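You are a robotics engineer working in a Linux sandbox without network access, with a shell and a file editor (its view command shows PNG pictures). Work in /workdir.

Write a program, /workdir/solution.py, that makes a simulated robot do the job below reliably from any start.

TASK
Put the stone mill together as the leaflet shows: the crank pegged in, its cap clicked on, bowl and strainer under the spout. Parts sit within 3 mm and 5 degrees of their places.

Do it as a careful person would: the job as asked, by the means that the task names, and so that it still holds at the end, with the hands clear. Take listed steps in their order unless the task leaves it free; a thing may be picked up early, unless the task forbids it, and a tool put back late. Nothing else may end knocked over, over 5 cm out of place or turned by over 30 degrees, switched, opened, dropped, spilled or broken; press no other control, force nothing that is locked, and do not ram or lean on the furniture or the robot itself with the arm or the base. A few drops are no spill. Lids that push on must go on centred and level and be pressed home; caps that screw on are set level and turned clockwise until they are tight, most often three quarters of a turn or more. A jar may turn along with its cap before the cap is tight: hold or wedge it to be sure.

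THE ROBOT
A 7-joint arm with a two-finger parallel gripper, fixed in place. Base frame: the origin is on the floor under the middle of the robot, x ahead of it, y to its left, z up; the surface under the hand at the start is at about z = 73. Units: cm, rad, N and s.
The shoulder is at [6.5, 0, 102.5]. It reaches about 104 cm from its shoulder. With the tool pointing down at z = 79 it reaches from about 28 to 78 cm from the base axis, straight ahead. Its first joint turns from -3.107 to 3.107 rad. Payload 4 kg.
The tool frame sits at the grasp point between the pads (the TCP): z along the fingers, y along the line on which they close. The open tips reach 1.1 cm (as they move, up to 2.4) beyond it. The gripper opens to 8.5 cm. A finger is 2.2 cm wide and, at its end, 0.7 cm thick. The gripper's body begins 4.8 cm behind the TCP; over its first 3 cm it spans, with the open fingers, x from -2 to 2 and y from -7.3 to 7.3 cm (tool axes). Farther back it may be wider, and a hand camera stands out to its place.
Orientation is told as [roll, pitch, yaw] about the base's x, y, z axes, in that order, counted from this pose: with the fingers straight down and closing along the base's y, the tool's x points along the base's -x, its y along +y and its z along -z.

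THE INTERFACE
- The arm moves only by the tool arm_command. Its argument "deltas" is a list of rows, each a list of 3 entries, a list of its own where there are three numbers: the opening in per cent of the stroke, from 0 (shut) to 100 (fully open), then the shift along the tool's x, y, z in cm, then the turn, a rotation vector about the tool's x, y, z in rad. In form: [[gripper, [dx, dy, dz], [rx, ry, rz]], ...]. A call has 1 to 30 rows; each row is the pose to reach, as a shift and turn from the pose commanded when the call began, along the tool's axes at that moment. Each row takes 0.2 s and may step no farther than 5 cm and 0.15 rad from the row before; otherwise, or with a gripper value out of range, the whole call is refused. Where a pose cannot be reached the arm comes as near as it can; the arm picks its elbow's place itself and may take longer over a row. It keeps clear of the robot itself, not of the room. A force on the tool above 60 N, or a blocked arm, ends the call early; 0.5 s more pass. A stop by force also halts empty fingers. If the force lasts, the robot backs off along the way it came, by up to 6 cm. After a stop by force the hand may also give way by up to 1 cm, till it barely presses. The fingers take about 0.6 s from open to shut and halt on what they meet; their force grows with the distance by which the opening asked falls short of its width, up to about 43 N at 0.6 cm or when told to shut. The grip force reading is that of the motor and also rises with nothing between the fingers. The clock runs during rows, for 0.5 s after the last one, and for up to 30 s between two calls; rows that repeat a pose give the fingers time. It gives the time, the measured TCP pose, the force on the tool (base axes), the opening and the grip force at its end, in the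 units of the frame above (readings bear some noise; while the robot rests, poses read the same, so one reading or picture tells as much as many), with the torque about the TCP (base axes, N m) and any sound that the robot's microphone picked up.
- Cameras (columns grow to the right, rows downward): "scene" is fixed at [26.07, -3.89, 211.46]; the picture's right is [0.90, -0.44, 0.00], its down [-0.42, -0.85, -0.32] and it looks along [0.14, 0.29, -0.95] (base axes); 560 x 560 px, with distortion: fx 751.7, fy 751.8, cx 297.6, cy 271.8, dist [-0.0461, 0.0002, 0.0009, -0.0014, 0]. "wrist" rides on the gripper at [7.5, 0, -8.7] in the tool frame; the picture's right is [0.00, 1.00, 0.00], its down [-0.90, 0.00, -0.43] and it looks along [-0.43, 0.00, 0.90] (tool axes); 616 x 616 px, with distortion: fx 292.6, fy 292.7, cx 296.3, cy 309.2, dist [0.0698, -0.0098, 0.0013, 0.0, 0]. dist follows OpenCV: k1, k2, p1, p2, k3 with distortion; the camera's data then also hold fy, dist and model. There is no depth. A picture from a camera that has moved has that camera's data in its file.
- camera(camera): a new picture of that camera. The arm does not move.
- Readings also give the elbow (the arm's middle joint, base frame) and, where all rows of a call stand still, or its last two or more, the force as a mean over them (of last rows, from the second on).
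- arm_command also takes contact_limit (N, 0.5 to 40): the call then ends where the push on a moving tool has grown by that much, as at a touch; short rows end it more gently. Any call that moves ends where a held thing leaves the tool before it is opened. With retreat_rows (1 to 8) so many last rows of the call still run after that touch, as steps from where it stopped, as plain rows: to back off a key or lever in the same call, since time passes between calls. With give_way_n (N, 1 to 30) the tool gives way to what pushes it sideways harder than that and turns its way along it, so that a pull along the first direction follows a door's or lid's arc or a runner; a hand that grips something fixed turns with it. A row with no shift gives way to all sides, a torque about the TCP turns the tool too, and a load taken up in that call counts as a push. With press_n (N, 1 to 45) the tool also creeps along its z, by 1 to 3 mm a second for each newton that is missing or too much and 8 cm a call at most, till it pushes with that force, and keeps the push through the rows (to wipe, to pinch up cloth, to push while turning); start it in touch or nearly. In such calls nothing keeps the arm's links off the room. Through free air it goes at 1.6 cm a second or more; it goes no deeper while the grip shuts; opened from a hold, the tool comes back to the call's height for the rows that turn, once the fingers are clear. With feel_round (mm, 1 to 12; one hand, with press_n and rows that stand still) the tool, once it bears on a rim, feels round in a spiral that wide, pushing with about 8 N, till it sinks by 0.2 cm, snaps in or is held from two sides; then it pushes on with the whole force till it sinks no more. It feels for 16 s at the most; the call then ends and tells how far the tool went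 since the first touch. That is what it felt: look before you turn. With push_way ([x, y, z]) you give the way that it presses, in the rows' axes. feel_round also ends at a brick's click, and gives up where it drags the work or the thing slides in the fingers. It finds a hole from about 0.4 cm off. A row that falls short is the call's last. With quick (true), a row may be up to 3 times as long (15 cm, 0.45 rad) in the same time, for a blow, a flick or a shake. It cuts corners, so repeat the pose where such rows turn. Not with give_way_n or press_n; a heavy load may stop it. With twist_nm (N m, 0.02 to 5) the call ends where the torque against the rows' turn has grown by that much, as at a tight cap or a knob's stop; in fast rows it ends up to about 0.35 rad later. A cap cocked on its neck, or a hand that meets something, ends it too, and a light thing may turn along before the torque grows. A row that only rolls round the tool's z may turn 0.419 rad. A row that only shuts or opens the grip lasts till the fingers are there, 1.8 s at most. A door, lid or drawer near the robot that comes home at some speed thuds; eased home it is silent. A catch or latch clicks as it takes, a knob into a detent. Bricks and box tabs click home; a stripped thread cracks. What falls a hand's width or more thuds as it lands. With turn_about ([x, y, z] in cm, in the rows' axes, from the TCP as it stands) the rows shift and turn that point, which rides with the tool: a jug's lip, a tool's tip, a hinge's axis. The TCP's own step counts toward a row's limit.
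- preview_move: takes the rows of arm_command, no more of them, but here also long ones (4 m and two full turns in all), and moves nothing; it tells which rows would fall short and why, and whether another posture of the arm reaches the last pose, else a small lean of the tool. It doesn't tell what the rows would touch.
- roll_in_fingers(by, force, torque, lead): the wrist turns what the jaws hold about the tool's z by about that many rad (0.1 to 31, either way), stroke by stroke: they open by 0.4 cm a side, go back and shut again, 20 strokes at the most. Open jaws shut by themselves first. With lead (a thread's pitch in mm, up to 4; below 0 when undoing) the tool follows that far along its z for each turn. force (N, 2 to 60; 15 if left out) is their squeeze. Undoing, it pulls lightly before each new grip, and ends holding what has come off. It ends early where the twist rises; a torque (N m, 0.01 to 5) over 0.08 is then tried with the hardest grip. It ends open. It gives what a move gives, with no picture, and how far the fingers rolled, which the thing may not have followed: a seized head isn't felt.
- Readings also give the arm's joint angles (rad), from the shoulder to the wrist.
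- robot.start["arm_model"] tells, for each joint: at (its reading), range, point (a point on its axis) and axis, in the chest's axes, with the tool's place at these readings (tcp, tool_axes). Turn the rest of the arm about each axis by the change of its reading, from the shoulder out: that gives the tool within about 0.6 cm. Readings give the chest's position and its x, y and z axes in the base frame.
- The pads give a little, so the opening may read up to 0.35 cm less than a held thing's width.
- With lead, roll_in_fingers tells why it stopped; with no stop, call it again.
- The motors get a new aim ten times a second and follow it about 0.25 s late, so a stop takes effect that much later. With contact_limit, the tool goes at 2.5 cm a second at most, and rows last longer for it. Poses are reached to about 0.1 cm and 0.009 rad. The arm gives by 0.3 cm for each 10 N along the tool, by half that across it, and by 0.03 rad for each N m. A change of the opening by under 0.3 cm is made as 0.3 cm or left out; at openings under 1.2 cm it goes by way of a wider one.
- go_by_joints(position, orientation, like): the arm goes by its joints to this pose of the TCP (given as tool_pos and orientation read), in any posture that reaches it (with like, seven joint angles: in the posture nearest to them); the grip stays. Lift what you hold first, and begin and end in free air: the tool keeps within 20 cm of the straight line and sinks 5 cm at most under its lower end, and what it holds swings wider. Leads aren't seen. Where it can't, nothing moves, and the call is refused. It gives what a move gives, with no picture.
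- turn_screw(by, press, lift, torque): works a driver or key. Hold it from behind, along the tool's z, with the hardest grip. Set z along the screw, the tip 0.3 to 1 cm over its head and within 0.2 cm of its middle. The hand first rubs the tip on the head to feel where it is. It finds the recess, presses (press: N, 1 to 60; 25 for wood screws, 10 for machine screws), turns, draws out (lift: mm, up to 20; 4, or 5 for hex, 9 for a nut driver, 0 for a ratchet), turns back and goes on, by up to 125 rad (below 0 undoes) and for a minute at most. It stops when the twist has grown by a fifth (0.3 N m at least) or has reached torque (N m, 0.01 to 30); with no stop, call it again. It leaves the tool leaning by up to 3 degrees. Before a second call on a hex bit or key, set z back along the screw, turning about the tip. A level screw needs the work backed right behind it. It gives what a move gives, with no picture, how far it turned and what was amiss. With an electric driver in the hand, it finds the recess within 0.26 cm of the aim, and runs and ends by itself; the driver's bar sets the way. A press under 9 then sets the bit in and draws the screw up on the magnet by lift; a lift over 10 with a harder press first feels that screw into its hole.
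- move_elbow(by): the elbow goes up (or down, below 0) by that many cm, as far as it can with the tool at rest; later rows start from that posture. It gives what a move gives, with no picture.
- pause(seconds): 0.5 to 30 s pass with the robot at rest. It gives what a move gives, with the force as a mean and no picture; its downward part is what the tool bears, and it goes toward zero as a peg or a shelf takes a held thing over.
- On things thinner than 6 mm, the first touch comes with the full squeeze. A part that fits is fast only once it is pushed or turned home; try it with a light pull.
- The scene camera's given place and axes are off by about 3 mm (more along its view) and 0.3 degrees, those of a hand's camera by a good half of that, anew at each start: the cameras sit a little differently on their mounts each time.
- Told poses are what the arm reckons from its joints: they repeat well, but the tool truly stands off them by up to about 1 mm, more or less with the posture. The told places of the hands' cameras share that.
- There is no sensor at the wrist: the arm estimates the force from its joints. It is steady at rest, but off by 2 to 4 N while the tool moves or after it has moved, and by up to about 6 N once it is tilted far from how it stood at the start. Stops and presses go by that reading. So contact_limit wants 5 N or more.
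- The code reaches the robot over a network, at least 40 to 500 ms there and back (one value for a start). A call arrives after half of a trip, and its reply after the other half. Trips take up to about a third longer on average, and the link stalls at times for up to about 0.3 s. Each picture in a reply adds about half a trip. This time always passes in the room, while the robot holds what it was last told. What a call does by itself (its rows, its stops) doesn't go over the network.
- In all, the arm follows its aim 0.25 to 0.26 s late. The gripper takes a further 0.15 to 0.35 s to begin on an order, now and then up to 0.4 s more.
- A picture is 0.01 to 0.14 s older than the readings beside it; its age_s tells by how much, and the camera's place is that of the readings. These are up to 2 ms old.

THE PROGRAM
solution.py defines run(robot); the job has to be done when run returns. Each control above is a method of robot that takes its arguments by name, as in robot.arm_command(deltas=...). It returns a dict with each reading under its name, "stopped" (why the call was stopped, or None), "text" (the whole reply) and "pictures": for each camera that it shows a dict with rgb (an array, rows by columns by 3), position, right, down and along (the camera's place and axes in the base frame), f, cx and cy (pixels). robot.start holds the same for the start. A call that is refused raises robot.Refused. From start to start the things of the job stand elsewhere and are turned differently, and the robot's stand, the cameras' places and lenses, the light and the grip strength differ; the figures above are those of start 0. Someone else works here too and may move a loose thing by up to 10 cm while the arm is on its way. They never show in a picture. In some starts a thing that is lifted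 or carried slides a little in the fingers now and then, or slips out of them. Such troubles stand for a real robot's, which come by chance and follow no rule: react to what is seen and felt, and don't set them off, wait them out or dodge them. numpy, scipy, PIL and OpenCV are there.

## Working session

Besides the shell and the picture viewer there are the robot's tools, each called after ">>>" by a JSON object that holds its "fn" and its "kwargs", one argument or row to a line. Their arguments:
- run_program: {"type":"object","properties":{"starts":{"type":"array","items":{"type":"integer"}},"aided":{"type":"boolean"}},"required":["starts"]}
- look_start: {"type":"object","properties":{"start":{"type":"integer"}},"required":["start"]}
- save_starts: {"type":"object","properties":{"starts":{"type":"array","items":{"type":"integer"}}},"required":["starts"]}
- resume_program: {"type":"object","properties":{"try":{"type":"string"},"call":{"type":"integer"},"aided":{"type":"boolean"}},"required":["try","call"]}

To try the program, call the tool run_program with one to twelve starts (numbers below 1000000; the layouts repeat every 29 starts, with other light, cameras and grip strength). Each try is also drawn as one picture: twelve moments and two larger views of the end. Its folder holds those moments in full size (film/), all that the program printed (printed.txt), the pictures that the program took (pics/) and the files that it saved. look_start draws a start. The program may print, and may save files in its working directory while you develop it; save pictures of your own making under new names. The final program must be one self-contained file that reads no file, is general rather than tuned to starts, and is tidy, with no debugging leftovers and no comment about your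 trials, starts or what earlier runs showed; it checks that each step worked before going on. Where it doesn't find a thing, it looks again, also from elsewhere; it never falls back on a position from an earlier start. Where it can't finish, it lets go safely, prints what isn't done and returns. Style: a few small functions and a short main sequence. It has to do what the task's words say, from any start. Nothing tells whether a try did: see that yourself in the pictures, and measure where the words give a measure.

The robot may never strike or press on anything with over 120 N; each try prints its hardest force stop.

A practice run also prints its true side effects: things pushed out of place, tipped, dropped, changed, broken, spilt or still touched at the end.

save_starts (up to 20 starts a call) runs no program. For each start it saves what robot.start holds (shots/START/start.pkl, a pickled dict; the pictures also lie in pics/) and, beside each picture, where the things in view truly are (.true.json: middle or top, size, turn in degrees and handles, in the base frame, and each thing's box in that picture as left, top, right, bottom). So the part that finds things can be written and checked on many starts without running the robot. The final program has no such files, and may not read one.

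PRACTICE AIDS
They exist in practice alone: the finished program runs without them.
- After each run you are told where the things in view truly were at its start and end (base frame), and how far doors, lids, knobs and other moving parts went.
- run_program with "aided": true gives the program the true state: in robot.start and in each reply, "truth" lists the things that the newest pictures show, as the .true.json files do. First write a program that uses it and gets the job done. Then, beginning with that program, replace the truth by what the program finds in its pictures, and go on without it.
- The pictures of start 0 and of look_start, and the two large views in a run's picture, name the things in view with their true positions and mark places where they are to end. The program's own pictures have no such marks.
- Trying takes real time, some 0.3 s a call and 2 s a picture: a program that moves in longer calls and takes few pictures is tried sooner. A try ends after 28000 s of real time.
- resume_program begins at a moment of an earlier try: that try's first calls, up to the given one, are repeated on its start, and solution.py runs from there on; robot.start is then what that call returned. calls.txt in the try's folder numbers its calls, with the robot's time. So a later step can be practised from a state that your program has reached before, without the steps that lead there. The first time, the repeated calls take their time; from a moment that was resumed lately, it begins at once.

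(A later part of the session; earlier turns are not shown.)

View /workdir/runs/028_start54/dbg0.png

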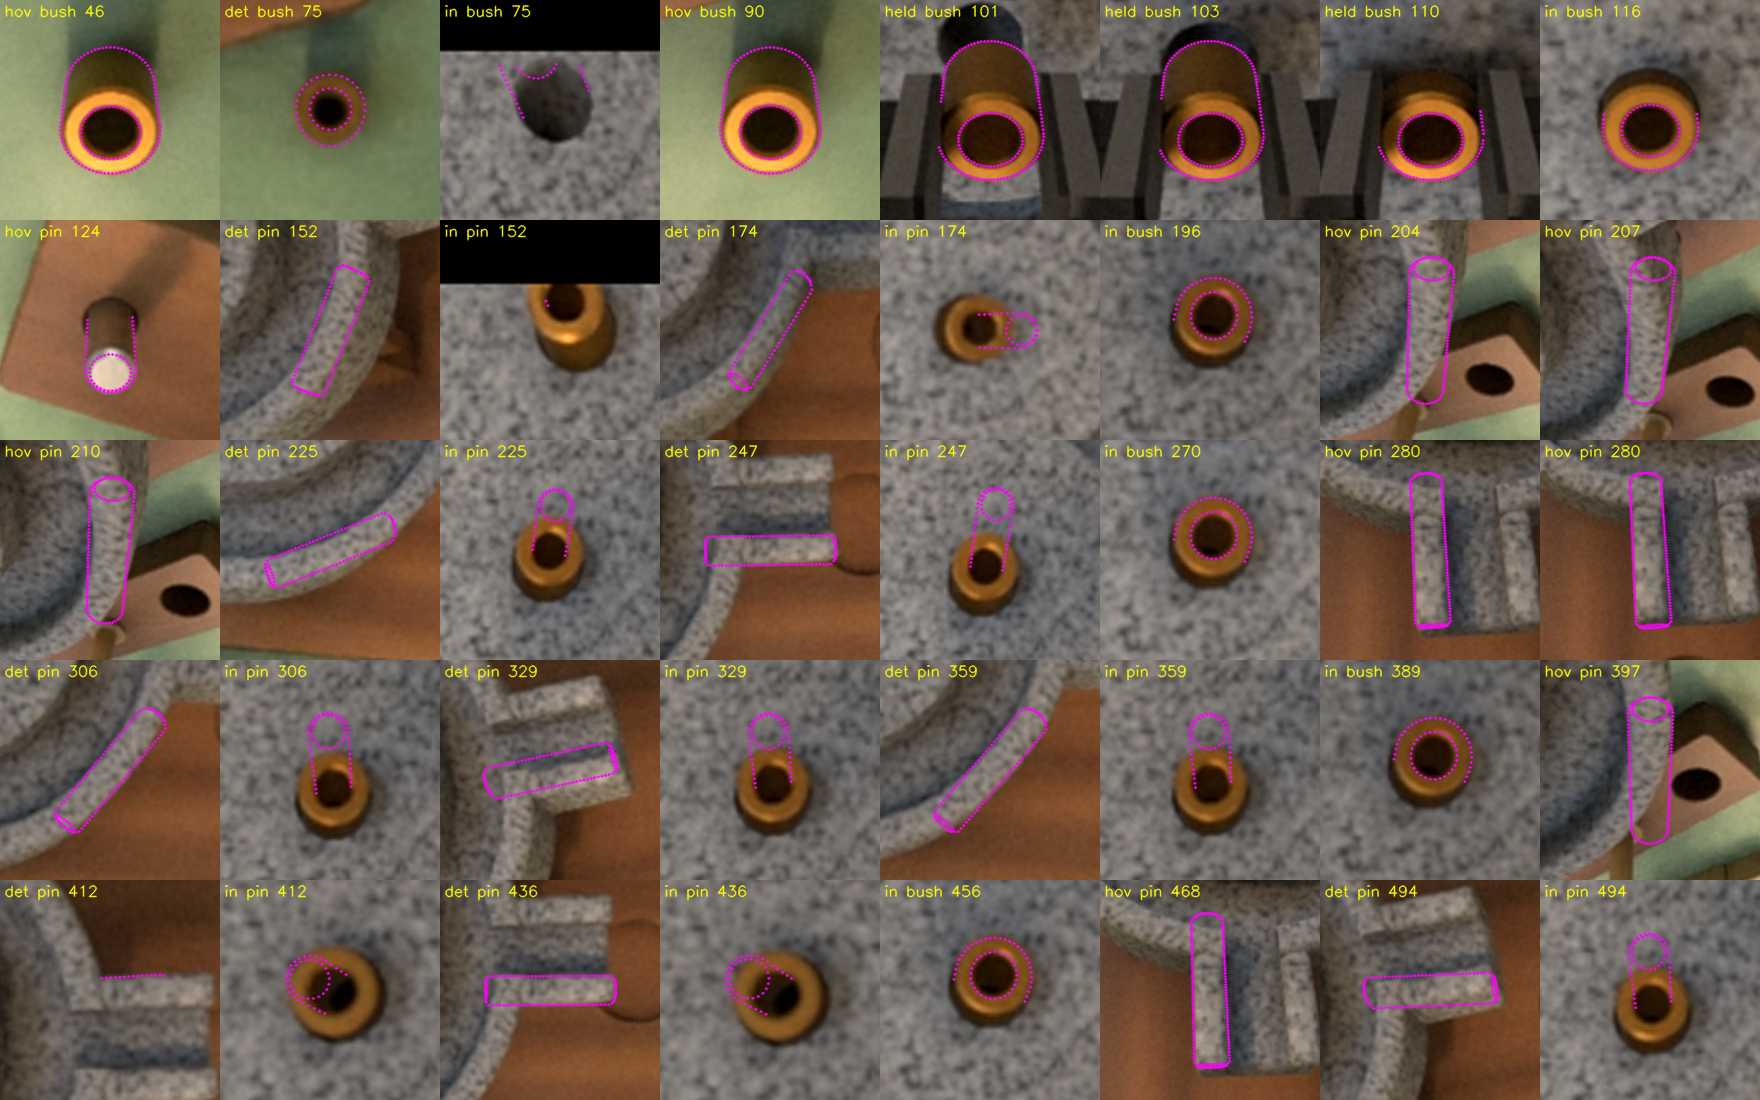

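```bash
cd /workdir && wc -l src/*.py && cat src/a_geometry.py src/b_things.py
```

```text
  148 src/a_geometry.py
  150 src/b_things.py
  173 src/c_vision.py
  148 src/d_arm.py
  336 src/e_bench.py
  242 src/f_plan.py
  485 src/g_steps.py
 1682 total
"""Puts the stone mill together in the order of its leaflet. Units: cm, rad, N."""
import re
from collections import Counter, defaultdict, namedtuple
from contextlib import suppress
from functools import cached_property, lru_cache

import cv2
import numpy as np
from scipy import ndimage
from scipy.spatial import KDTree
from scipy.spatial.transform import Rotation

X, Y, UP = np.eye(3)
TABLE = 73.0


# ---------------------------------------------------------------- geometry

def unit(v):
    return v / (np.linalg.norm(v, axis=-1, keepdims=True) + 1e-12)


def spin(vector):
    return Rotation.from_rotvec(vector).as_matrix()


def turn_of(matrix):
    return Rotation.from_matrix(matrix).as_rotvec()


def heading(angle):
    return np.array([np.cos(angle), np.sin(angle), 0.0])


def wrap(angle):
    return (angle + np.pi) % (2 * np.pi) - np.pi


def around(count):
    return np.arange(count) * 2 * np.pi / count


def spread(points, count):
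    """So many of the points, each as far as can be from those before it."""
    chosen = [points[KDTree(points).query(points.mean(0))[1]]]
    while len(chosen) < count:
        chosen.append(points[KDTree(chosen).query(points)[0].argmax()])
    return np.array(chosen)


class Pose:
    """A frame. pose(points) maps points out of it, a * b chains, pose + v shifts."""

    def __init__(self, p=(0, 0, 0), R=np.eye(3)):
        self.p, self.R = np.array(p, float), np.array(R, float)

    def __call__(self, points):
        return np.asarray(points, float) @ self.R.T + self.p

    def __mul__(self, other):
        return Pose(self(other.p), self.R @ other.R)

    def __add__(self, shift):
        return Pose(self.p + shift, self.R)

    def inv(self):
        return Pose(-self.R.T @ self.p, self.R.T)

    def nudged(self, step):
        return Pose(self.p + step[:3], spin(step[3:]) @ self.R)

    def turned(self, vector, about):
        return Pose(about + spin(vector) @ (self.p - about), spin(vector) @ self.R)

    @property
    def yaw(self):
        return np.arctan2(self.R[1, 0], self.R[0, 0])

    @property
    def tilt(self):
        return np.arccos(np.clip(self.R[2, 2], -1, 1))


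def upright(p, yaw=0.0):
    return Pose(p, spin(UP * yaw))


def hand(p, yaw, lean=0.0):
    """Tool pose, fingers down, with the camera side toward yaw and the tips leaning to it."""
    return Pose(p, spin(UP * yaw) @ np.diag([1.0, -1, -1]) @ spin(Y * lean))


FACETS = np.array([heading(a) * np.cos(e) + UP * np.sin(e) for a in around(16)
                   for e in np.radians([-55, -27, 0, 27, 55])] + [UP, -UP])


class Solid:
    """A convex piece: its corner points, and planes that enclose them."""

    def __init__(self, points, colour=None):
        self.points, self.colour = np.array(points, float), colour
        self.bounds = (self.points @ FACETS.T).max(0)
        self.middle = (self.points.max(0) + self.points.min(0)) / 2
        self.radius = np.linalg.norm(self.points - self.middle, axis=1).max()

    def stretch(self, start, rays, margin=0.0):
        """Where each line start + t * ray enters and leaves the solid, swollen by the margin."""
        slope = rays @ FACETS.T + 1e-9
        meet = (self.bounds + margin - start @ FACETS.T) / slope
        return np.where(slope < 0, meet, -np.inf).max(-1), np.where(slope > 0, meet, np.inf).min(-1)

    def hides(self, eye, points, margin):
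        """Which points lie behind the solid as seen from the eye."""
        rays = points - eye
        hidden = np.linalg.norm(np.cross(unit(rays), self.middle - eye), axis=1) < self.radius + margin
        if hidden.any():
            enter, leave = self.stretch(eye, rays[hidden], margin)
            hidden[hidden] = enter.clip(0) < leave.clip(None, 1)
        return hidden

    def filling(self, spacing):
        """A lattice of points that fills the solid."""
        axes = [np.linspace(a, b, int((b - a) / spacing) + 2) for a, b in zip(self.points.min(0), self.points.max(0))]
        points = np.stack(np.meshgrid(*axes), -1).reshape(-1, 3)
        return points[(points @ FACETS.T - self.bounds).max(1) < 0.01]


def ring(radius, z, x=0.0, y=0.0, count=64):
    a = around(count)
    return np.c_[x + radius * np.cos(a), y + radius * np.sin(a), np.full(count, z)]


def lathe(colour, *profile):
    return Solid(np.vstack([ring(r, z) for r, z in profile]), colour)


def pit(radius, z, x=0.0):
    """The dark mouth of a hole in a top face, or in the bottom face if z is 0."""
    return Solid(np.vstack([ring(radius, z + out if z else -out, x) for out in (0.03, 0.04)]), "dark")


def slab(colour, x0, x1, half, z0, z1, corner=0.15, bevel=0.1):
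    levels = ((z0, bevel), (z0 + bevel, 0), (z1 - bevel, 0), (z1, bevel))
    return Solid(np.vstack([ring(corner - cut, z, x, y, 12) for z, cut in levels
                            for x in (x0 + corner, x1 - corner)
                            for y in (corner - half, half - corner)]), colour)


# ---------------------------------------------------------------- the things

Shape = namedtuple("Shape", "solids marks", defaults=[()])

# Each thing stands on z = 0 of its frame. Marks are the rims of holes and steps.
SHAPES = {
    "bed": Shape([slab("wood", -9.5, 20.5, 8.8, 0, 2, 1, 0.15),
                  lathe("grey", (8.05, 7.8), (8.35, 8.1), (8.35, 11), (7.95, 11.4)),
                  lathe("grey", (4.98, 11), (4.98, 11.8)),
                  slab("grey", 7, 11.6, 1.73, 9, 11.4, 0.3, 0.2)],
                 [ring(4.98, 11.8), ring(1.05, 11.8), ring(2.5, 2, 14.7),
                  slab(None, -9.45, 20.45, 8.75, 1.95, 1.95, 1, 0).points]),
    "block": Shape([slab("wood", -9, 9, 2.5, 0, 2.4, 0.4), pit(1.2, 2.4, 6.4)], [ring(0.45, 2.4, -2.8)]),
    "bush": Shape([lathe("bronze", (0.9, 0), (1, 0.1), (1, 2.1), (0.9, 2.2))],
                  [ring(0.6, 0), ring(0.6, 2.2)]),
    "pin": Shape([lathe("steel", (0.4, 0), (0.5, 0.1), (0.5, 4.3), (0.4, 4.4)),
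                  lathe("grey", (0.4, -0.01), (0.4, 0)), lathe("grey", (0.4, 4.4), (0.4, 4.41))]),
    "stone": Shape([lathe("grey", (4.85, 0), (5, 0.15), (5, 5.2), (4.8, 5.4)),
                    pit(1.2, 5.4, 2.7), pit(0.44, 5.4, -3.55), pit(1.2, 0, 2.7), pit(1.1, 0)],
                   [np.array([[-4.9, y, z] for y in (-1.03, 1.03) for z in (2.2, 4.25)])]),
    "crank": Shape([slab("pale", -4.4, 1.77, 1.3, 0, 1.95, 0.25), slab("pale", 1.4, 4.4, 0.97, 0, 1.95)],
                   [ring(0.72, 1.95, -3), ring(0.5, 1.95, 3.17)]),
    "peg": Shape([lathe("red", (0.3, 0), (0.38, 0.08), (0.38, 3.08)),
                  lathe("red", (0.79, 3.08), (0.79, 4.1), (0.62, 4.28))]),
    "spindle": Shape([lathe("pale", (0.5, 0), (0.6, 0.1), (0.6, 1.8)),
                      lathe("pale", (1, 1.8), (1, 2.25)),
                      lathe("pale", (0.6, 2.25), (0.6, 8), (0.5, 8.1))]),
    "grip": Shape([lathe("red", (1.12, 0), (1.3, 0.18), (1.3, 4.82), (1.12, 5))],
                  [ring(0.79, 0), ring(0.79, 5)]),
    "cap": Shape([lathe("pale", (1.09, 0), (1.09, 1.28), (0.88, 1.5))], [ring(0.65, 0)]),
    "hopper": Shape([lathe("pale", (1.08, 0), (1.08, 1.2)),
                     lathe("pale", (1.48, 1.2), (2.69, 3.6), (2.69, 4.6))], [ring(2.4, 4.6)]),
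    "bowl": Shape([lathe("blue", (2.3, 0), (3.95, 2.2), (4.35, 4.2))]),
    "strainer": Shape([lathe("grey", (1.8, 0), (3.5, 2), (3.5, 2.1)),
                       lathe("grey", (4.56, 2.05), (4.56, 2.19)),
                       slab("pale", 4.35, 7.55, 0.8, 2.07, 2.95)], [ring(3.6, 2.19)]),
}
ROUND = ("bush", "pin", "peg", "spindle", "grip", "cap", "hopper", "bowl")
DISHES = ("bowl", "strainer")
REVERSIBLE = ("bush", "pin", "grip", "crank")

# The ways a thing can rest on a flat top, as turns in degrees about its x and y.
RESTS = {"stone": [(0, 0), (180, 0)], "crank": [(0, 0), (90, 0), (0, -90)],
         "bush": [(0, 0), (0, 90)], "pin": [(0, 0), (0, 90)], "grip": [(0, 0), (0, 90)],
         "peg": [(0, 0), (0, 82), (0, 180)], "spindle": [(0, 0), (0, 94)],
         "cap": [(0, 0), (0, 90), (0, 180)], "hopper": [(0, 0), (0, 25), (0, 66), (0, 88), (0, 180)],
         "bowl": [(0, 0), (0, 180)], "strainer": [(0, 0), (0, 20), (0, 173)]}

# The things in the order in which they are best found, and the block's holes for some of them.
THINGS = ("bed", "block", "strainer", "stone", "bowl", "crank", "hopper", "spindle", "grip", "bush", "cap", "peg", "pin")
HOMES = {"pin": Pose([-7, 0, 0.4]), "spindle": Pose([1.4, 0, 0.6]), "hopper": Pose([6.4, 0, 1.2])}

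# How the crank hangs in its socket once it is let go.
SAG = Pose(UP * -0.08).turned(-0.02 * Y, np.array([1.77, 0, 1]))

Part = namedtuple("Part", "name parent place depth width tips waist way", defaults=[None, -UP])

# In the leaflet's order. place: in the parent's frame. depth: how far the part goes in, along way.
# width: between the fingers. tips: how high over the part's foot they end. waist: where to hold it to turn it over.
PARTS = [
    Part("bush", "bed", Pose([0, 0, 10.4]), 1.4, 2.0, 1.55, 1.25),
    Part("pin", "bush", Pose(), 2.2, 1.0, 2.6, 2.4),
    Part("stone", "bed", Pose([0, 0, 11.8]), 3.0, 7.2, 3.2),
    Part("crank", "stone", Pose([-6.72, 0, 2.27]) * SAG, 2.7, 2.6, 0.35, 0.97, X),
    Part("peg", "stone", Pose([-3.55, 0, 2.5]), 2.9, 1.58, 3.25, 3.6),
    Part("spindle", "crank", Pose([-3, 0, 0.1]), 1.85, 1.2, 4.4, 4.6),
    Part("grip", "spindle", Pose([0, 0, 2.28]), 5.85, 2.6, 2.4, 2.5),
    Part("cap", "spindle", Pose([0, 0, 7.35]), 0.8, 2.18, 0.35, 1.1),
    Part("hopper", "stone", Pose([2.7, 0, 4.2]), 1.2, 5.38, 2.9, 4.1),
    Part("bowl", "bed", Pose([14.7, 0, 1.55]), 0.5, 0.4, 2.4),
    Part("strainer", "bowl", Pose([0, 0, 2.2]), 2.1, 1.6, 1.7),
]
PART = {part.name: part for part in PARTS}

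# Parts that could leave their places again, each with the later part that hides or locks it.
UNSECURED = {"strainer": None, "bowl": "strainer", "hopper": None, "grip": "cap", "spindle": "grip",
             "peg": None, "crank": "peg", "pin": "stone", "bush": "pin"}

# The stone is held with one finger in its feed hole. The other is across the stone, or here on the near rim.
STONE_BY_RIM = PART["stone"]._replace(width=1.8, tips=3.6)


@lru_cache(None)
def corners(name):
    return np.vstack([solid.points for solid in SHAPES[name].solids])


def middle(name):
    return (corners(name).max(0) + corners(name).min(0)) / 2


def coloured(name, pose):
    """The solids of a thing whose colours can be relied on. The pin mirrors things, and gleams only on top."""
    solids = SHAPES[name].solids
    return solids if name != "pin" else solids[1:] if abs(pose.R[2, 2]) > 0.7 else solids[:1]


@lru_cache(None)
def resting_poses(name):
    """The thing in each way that it can rest on z = 0, with its middle over the origin."""
    poses = [Pose(R=spin(np.radians([*rest, 0]))) for rest in RESTS.get(name, [(0, 0)])]
    return [pose + -np.r_[pose(middle(name))[:2], pose(corners(name))[:, 2].min()] for pose in poses]


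def directions(name, rest, count):
    """The turns about the vertical that make a difference to a thing that rests so."""
    return around(1 if name in ROUND and abs(rest.R[2, 2]) > 0.999 else count)


def equivalents(name, pose, flips=False):
    """The poses in which a thing fills the same space as in this one."""
    poses = [pose, pose * Pose().turned(np.pi * X, middle(name))][:1 + (flips and name in REVERSIBLE)]
    if name not in ROUND:
        return poses
    return [each * upright([0, 0, 0], np.arctan2(each.R[2, 1], each.R[2, 0]) + yaw)
            for each in poses for yaw in around(24)]


def tip_reach(width):
    """How far the finger tips stand beyond the TCP at this opening."""
    return 2.4 - 1.3 * (width / 8.5) ** 2


@lru_cache(None)
def gripper(width):
    """Solids in the tool frame: the two pads, the linkage, the body and the camera."""
    tip = tip_reach(width)
    face = np.vstack([ring(0.49, 0, x, tip - 0.49, 16)[:, :2] for x in (-0.61, 0.61)]
                     + [[[-1.1, tip - 3.75], [1.1, tip - 3.75]]])
    pads = [Solid([[x, side * (width / 2 + y), z] for x, z in face for y in (0, 0.66)])
            for side in (-1, 1)]
    knuckle = [(0.5, 1.9), (0.85, 1.9), (3.1, 4.9), (3.1, 5.6), (0.5, 5.6)]
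    links = [Solid([[x, side * (width / 2 + y), tip - back] for x in (-1.35, 1.35)
                    for y, back in knuckle]) for side in (-1, 1)]
    links += [Solid([[x, side * y, z] for x in (-2, 2) for y, z in
                     ((width / 2 + 0.3, tip - 4), (width / 2 + 3.1, tip - 5), (6.3, -7), (0.6, -7))])
              for side in (-1, 1)]
    return pads + links + [slab(None, -2, 2, 4, -8, -4.8),
                           lathe(None, (4.4, -36), (4.4, -8.5)),
                           slab(None, 4, 10.2, 2, -14, -8.3), slab(None, 4, 8.2, 4.8, -18, -14.5)]


@lru_cache(None)
def gripper_points(width):
    """Points all over the gripper: those of the pads, of the linkage and body, and of the wrist and camera."""
    solids = gripper(width)
    return [np.vstack([np.vstack([spread(solid.points, 12), solid.filling(spacing)]) for solid in group])
            for group, spacing in ((solids[:2], 0.8), (solids[2:7], 1.3), (solids[7:], 2.0))]
```

```bash
cd /workdir && cat src/c_vision.py
```

```text
# ---------------------------------------------------------------- measuring in pictures

# Each material's stretch, and its width, in the plane of log(R/G) and log(B/G) counted from the table's green.
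COLOURS = {"table": ((0, -0.04), (0, 0.04), 0.045), "grey": ((0.15, 0.27), (0.22, 0.18), 0.04),
           "blue": ((0.03, 0.42), (-0.25, 0.65), 0.09), "pale": ((0.28, -0.03), (0.45, -0.27), 0.045),
           "wood": ((0.44, 0.03), (0.62, -0.28), 0.04), "bronze": ((0.42, -0.42), (0.5, -1.1), 0.1),
           "red": ((0.62, 0.16), (0.95, -0.05), 0.1)}


class View:
    """A picture of the wrist camera, with the tool's pose and opening as it was taken."""

    def __init__(self, picture, tool, mount, width):
        self.rgb = picture["rgb"].astype(np.float32)
        self.tool, self.eye = tool, tool * mount
        self.focal = np.array([picture["f"], picture["fy"]])
        self.centre = np.array([picture["cx"], picture["cy"]])
        self.dist = np.array(picture["dist"], float)
        self.blinds = [(solid, tool) for solid in gripper(round(width, 1))[:7]]

    @cached_property
    def chances(self):
        """For each material, a picture of the chance that a pixel shows it."""
        light = np.log(cv2.GaussianBlur(self.rgb, (0, 0), 0.7) + 6)
        tint = light[..., ::2] - light[..., 1:2]
        green = (tint[..., 0] < -0.02) & (tint[..., 1] < -0.12) & (light[..., 1] > 3.5)
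        tint -= np.median(tint[green], 0) if green.mean() > 0.01 else (-0.13, -0.28)
        likely = {}
        for name, (start, end, width) in COLOURS.items():
            off, along = tint - np.float32(start), np.float32(end) - np.float32(start)
            off -= (off @ along / (along @ along)).clip(0, 1)[..., None] * along
            likely[name] = (1 + (off ** 2).sum(2) / (6 * width ** 2)) ** -4
        total = sum(likely.values()) + 0.01
        chances = {name: value / total for name, value in likely.items()}
        bright = light.mean(2)
        darker = cv2.resize(cv2.medianBlur((bright[::4, ::4] * 40).astype(np.uint8), 25), bright.shape) / 40 - bright
        chances["dark"] = np.float32((darker - 0.3) / 0.4).clip(0, 1)
        patches = ndimage.label(chances["red"] > 0.5)[0]
        chances["card"] = np.float32((patches > 0) & (np.bincount(patches.ravel())[patches] > 10000))
        if chances["card"].any():
            duller = np.average(light[..., 0], weights=chances["card"]) - light[..., 0]
            chances["red"] *= 1 - chances["card"] * (1.6 - 4 * duller).clip(0, 1)
        chances["grey"] += chances["blue"] * (bright > 5.1)
        chances["steel"] = cv2.dilate(chances["grey"] * np.float32(-4 * darker - 0.8).clip(0, 1), np.ones((3, 3)))
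        return chances

    def flat(self, points):
        local = (points - self.eye.p) @ self.eye.R
        return local[..., :2] / np.maximum(local[..., 2:], 0.1)

    def project(self, points):
        x, y = np.moveaxis(self.flat(points), -1, 0)
        k1, k2, p1, p2 = self.dist[:4]
        r = np.minimum(x * x + y * y, 4)
        gain = 1 + k1 * r + k2 * r * r
        return np.stack([x * gain + 2 * p1 * x * y + p2 * (r + 2 * x * x),
                         y * gain + p1 * (r + 2 * y * y) + 2 * p2 * x * y], -1) * self.focal + self.centre

    def sees(self, points, others=()):
        """Which points are in the picture, and behind neither the gripper nor the others."""
        pixels = self.project(points)
        seen = ((pixels > 4) & (pixels < len(self.rgb) - 5)).all(1)
        for solid, pose in self.blinds + list(others):
            back = pose.inv()
            seen &= ~solid.hides(back(self.eye.p), back(points), 0.02)
        return seen


def sample(image, pixels):
    pixels = pixels.astype(np.float32)
    return cv2.remap(image, pixels[..., 0], pixels[..., 1], cv2.INTER_CUBIC, borderMode=cv2.BORDER_REPLICATE)


def lookup(image, pixels):
    """The image at these pixels, and whether they lie in it."""
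    index = np.rint(pixels).astype(int)
    kept = index.clip(0, len(image) - 1)
    return image[kept[..., 1], kept[..., 0]], (kept == index).all(-1)


def contour(points, flat):
    """Evenly spaced points round the outline of convex points that project to flat, and its outward normals."""
    order = cv2.convexHull(flat.astype(np.float32), returnPoints=False)[:, 0]
    order = np.r_[order, order[0]]
    run = np.r_[0, np.cumsum(np.linalg.norm(np.diff(flat[order], axis=0), axis=1))] + 1e-9
    at = np.linspace(0, run[-1], int(np.clip(run[-1] / 1.5, 16, 300)), endpoint=False)
    before, here, after = (np.column_stack([np.interp((at + d) % run[-1], run, c) for c in np.c_[points, flat][order].T])
                           for d in (-1, 0, 1))
    along = unit((after - before)[:, 3:])
    return here[:, :3], np.c_[along[:, 1], -along[:, 0]]


def outline(view, shape, pose, others=()):
    """The points of a thing's edges that the view shows, their normals and the colour within them."""
    found, eye = [], pose.inv()(view.eye.p)
    for piece in list(shape.solids) + list(shape.marks):
        solid = isinstance(piece, Solid)
        points = piece.points if solid else piece
        points, normals = contour(points, view.flat(pose(points)) * view.focal)
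        nearer = points + 0.15 * unit(eye - points)
        keep = view.sees(pose(nearer), others)
        for own in shape.solids:
            if own is not piece:
                keep &= ~own.hides(eye, nearer, 0.0)
                if solid and own.colour == piece.colour:
                    keep &= ~own.hides(eye, points + 3 * unit(points - eye), 0.03)
        found.append((points[keep], normals[keep], np.full(keep.sum(), piece.colour if solid else None, object)))
    return [np.concatenate(column) for column in zip(*found)]


def nearest_edges(view, pixels, normals, colours, reach):
    """Offset along each normal to the likeliest edge, best one where the colour ends, and that edge's strength."""
    steps = np.arange(-reach - 1.5, reach + 1.6, 0.5)
    lines = pixels[:, None] + steps[:, None] * normals[:, None]
    strips = ndimage.gaussian_filter1d(sample(view.rgb, lines), 1.5, axis=0)
    own = np.zeros(lines.shape[:2])
    for colour in set(colours) - {None}:
        own[colours == colour] = sample(view.chances[colour], lines[colours == colour])
    ending = -7.5 * ndimage.gaussian_filter1d(own, 3, axis=1, order=1, mode="nearest")
    slope = 2 * ndimage.gaussian_filter1d(strips, 1.2, axis=1, order=1)
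    grey = slope.mean(2, keepdims=True)
    edge = np.sqrt(grey[..., 0] ** 2 + 4 * ((slope - grey) ** 2).sum(2))
    if reach > 8:
        edge = 10 * ending.clip(0)
    peaks = edge * (edge == ndimage.maximum_filter1d(edge, 3, axis=1))
    peaks[:, :2] = peaks[:, -2:] = 0
    appeal = np.sqrt(peaks) * (1 + 2 * ending.clip(-0.25, 1)) * np.exp(-0.5 * (steps / reach) ** 2)
    best = appeal.argmax(1).clip(1, len(steps) - 2)
    rows = np.arange(len(best))
    a, b, c = (edge[rows, best + d] for d in (-1, 0, 1))
    return steps[best] + 0.25 * np.clip((a - c) / (a - 2 * b + c - 1e-6), -1, 1), peaks[rows, best]


def fit(views, shape, pose, slack, others=(), reaches=(8, 5, 3, 2, 2)):
    """Lays a thing's outline onto the pictures' edges.

    The rows of slack are the shifts and turns that the pose is likely to be off by.
    Returns the pose and the share of the outline that has an edge under it.
    """
    slack = np.diag(slack) if np.ndim(slack) == 1 else np.array(slack)
    amounts = np.zeros(len(slack))
    for reach in reaches:
        now, rows = pose.nudged(amounts @ slack), []
        for view in views:
            points, normals, colours = outline(view, shape, now, others)
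            if len(points) >= 8:
                pixels = view.project(now(points))
                moves = [((view.project(now.nudged(s * 1e-3)(points)) - pixels) * normals).sum(1) * 1e3
                         for s in slack]
                rows.append(np.column_stack(moves + list(nearest_edges(view, pixels, normals, colours, reach))))
        if not rows:
            return pose, 0.0
        rows = np.vstack(rows)
        moves, offsets, trust = rows[:, :-2], rows[:, -2], np.minimum(rows[:, -1] / 6, 1) ** 2
        step = np.zeros(len(slack))
        for scale in reach / np.arange(1, 5):
            weighted = moves.T * trust / (1 + ((offsets - moves @ step) / scale) ** 2) ** 2 / 4
            step = np.linalg.solve(weighted @ moves + np.eye(len(slack)), weighted @ offsets - amounts)
        amounts += step
    return pose.nudged(amounts @ slack), float(np.mean((trust > 0.3) & (abs(offsets - moves @ step) < 1)))


def calibrate(pictures, mount, width):
    """The wrist camera's true place on the tool, from where it shows the open finger pads."""
    views = [View(picture, Pose(), mount, width) for picture in pictures]
    for view in views:
        view.blinds = [(Solid([[x, side * (width / 2 + y), z] for x in (-wide, wide) for y in (near, 2) for z in span]),
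                        Pose()) for side in (-1, 1)
                       for wide, near, span in ((1.2, 0.6, (0.1, -3)), (1.3, -0.1, (-2.4, -4)))]
    pose, _ = fit(views, Shape(gripper(width)[:2]), Pose(), [0.3, 0.3, 0.4, 0.003, 0.003, 0.003])
    return pose.inv() * mount
```

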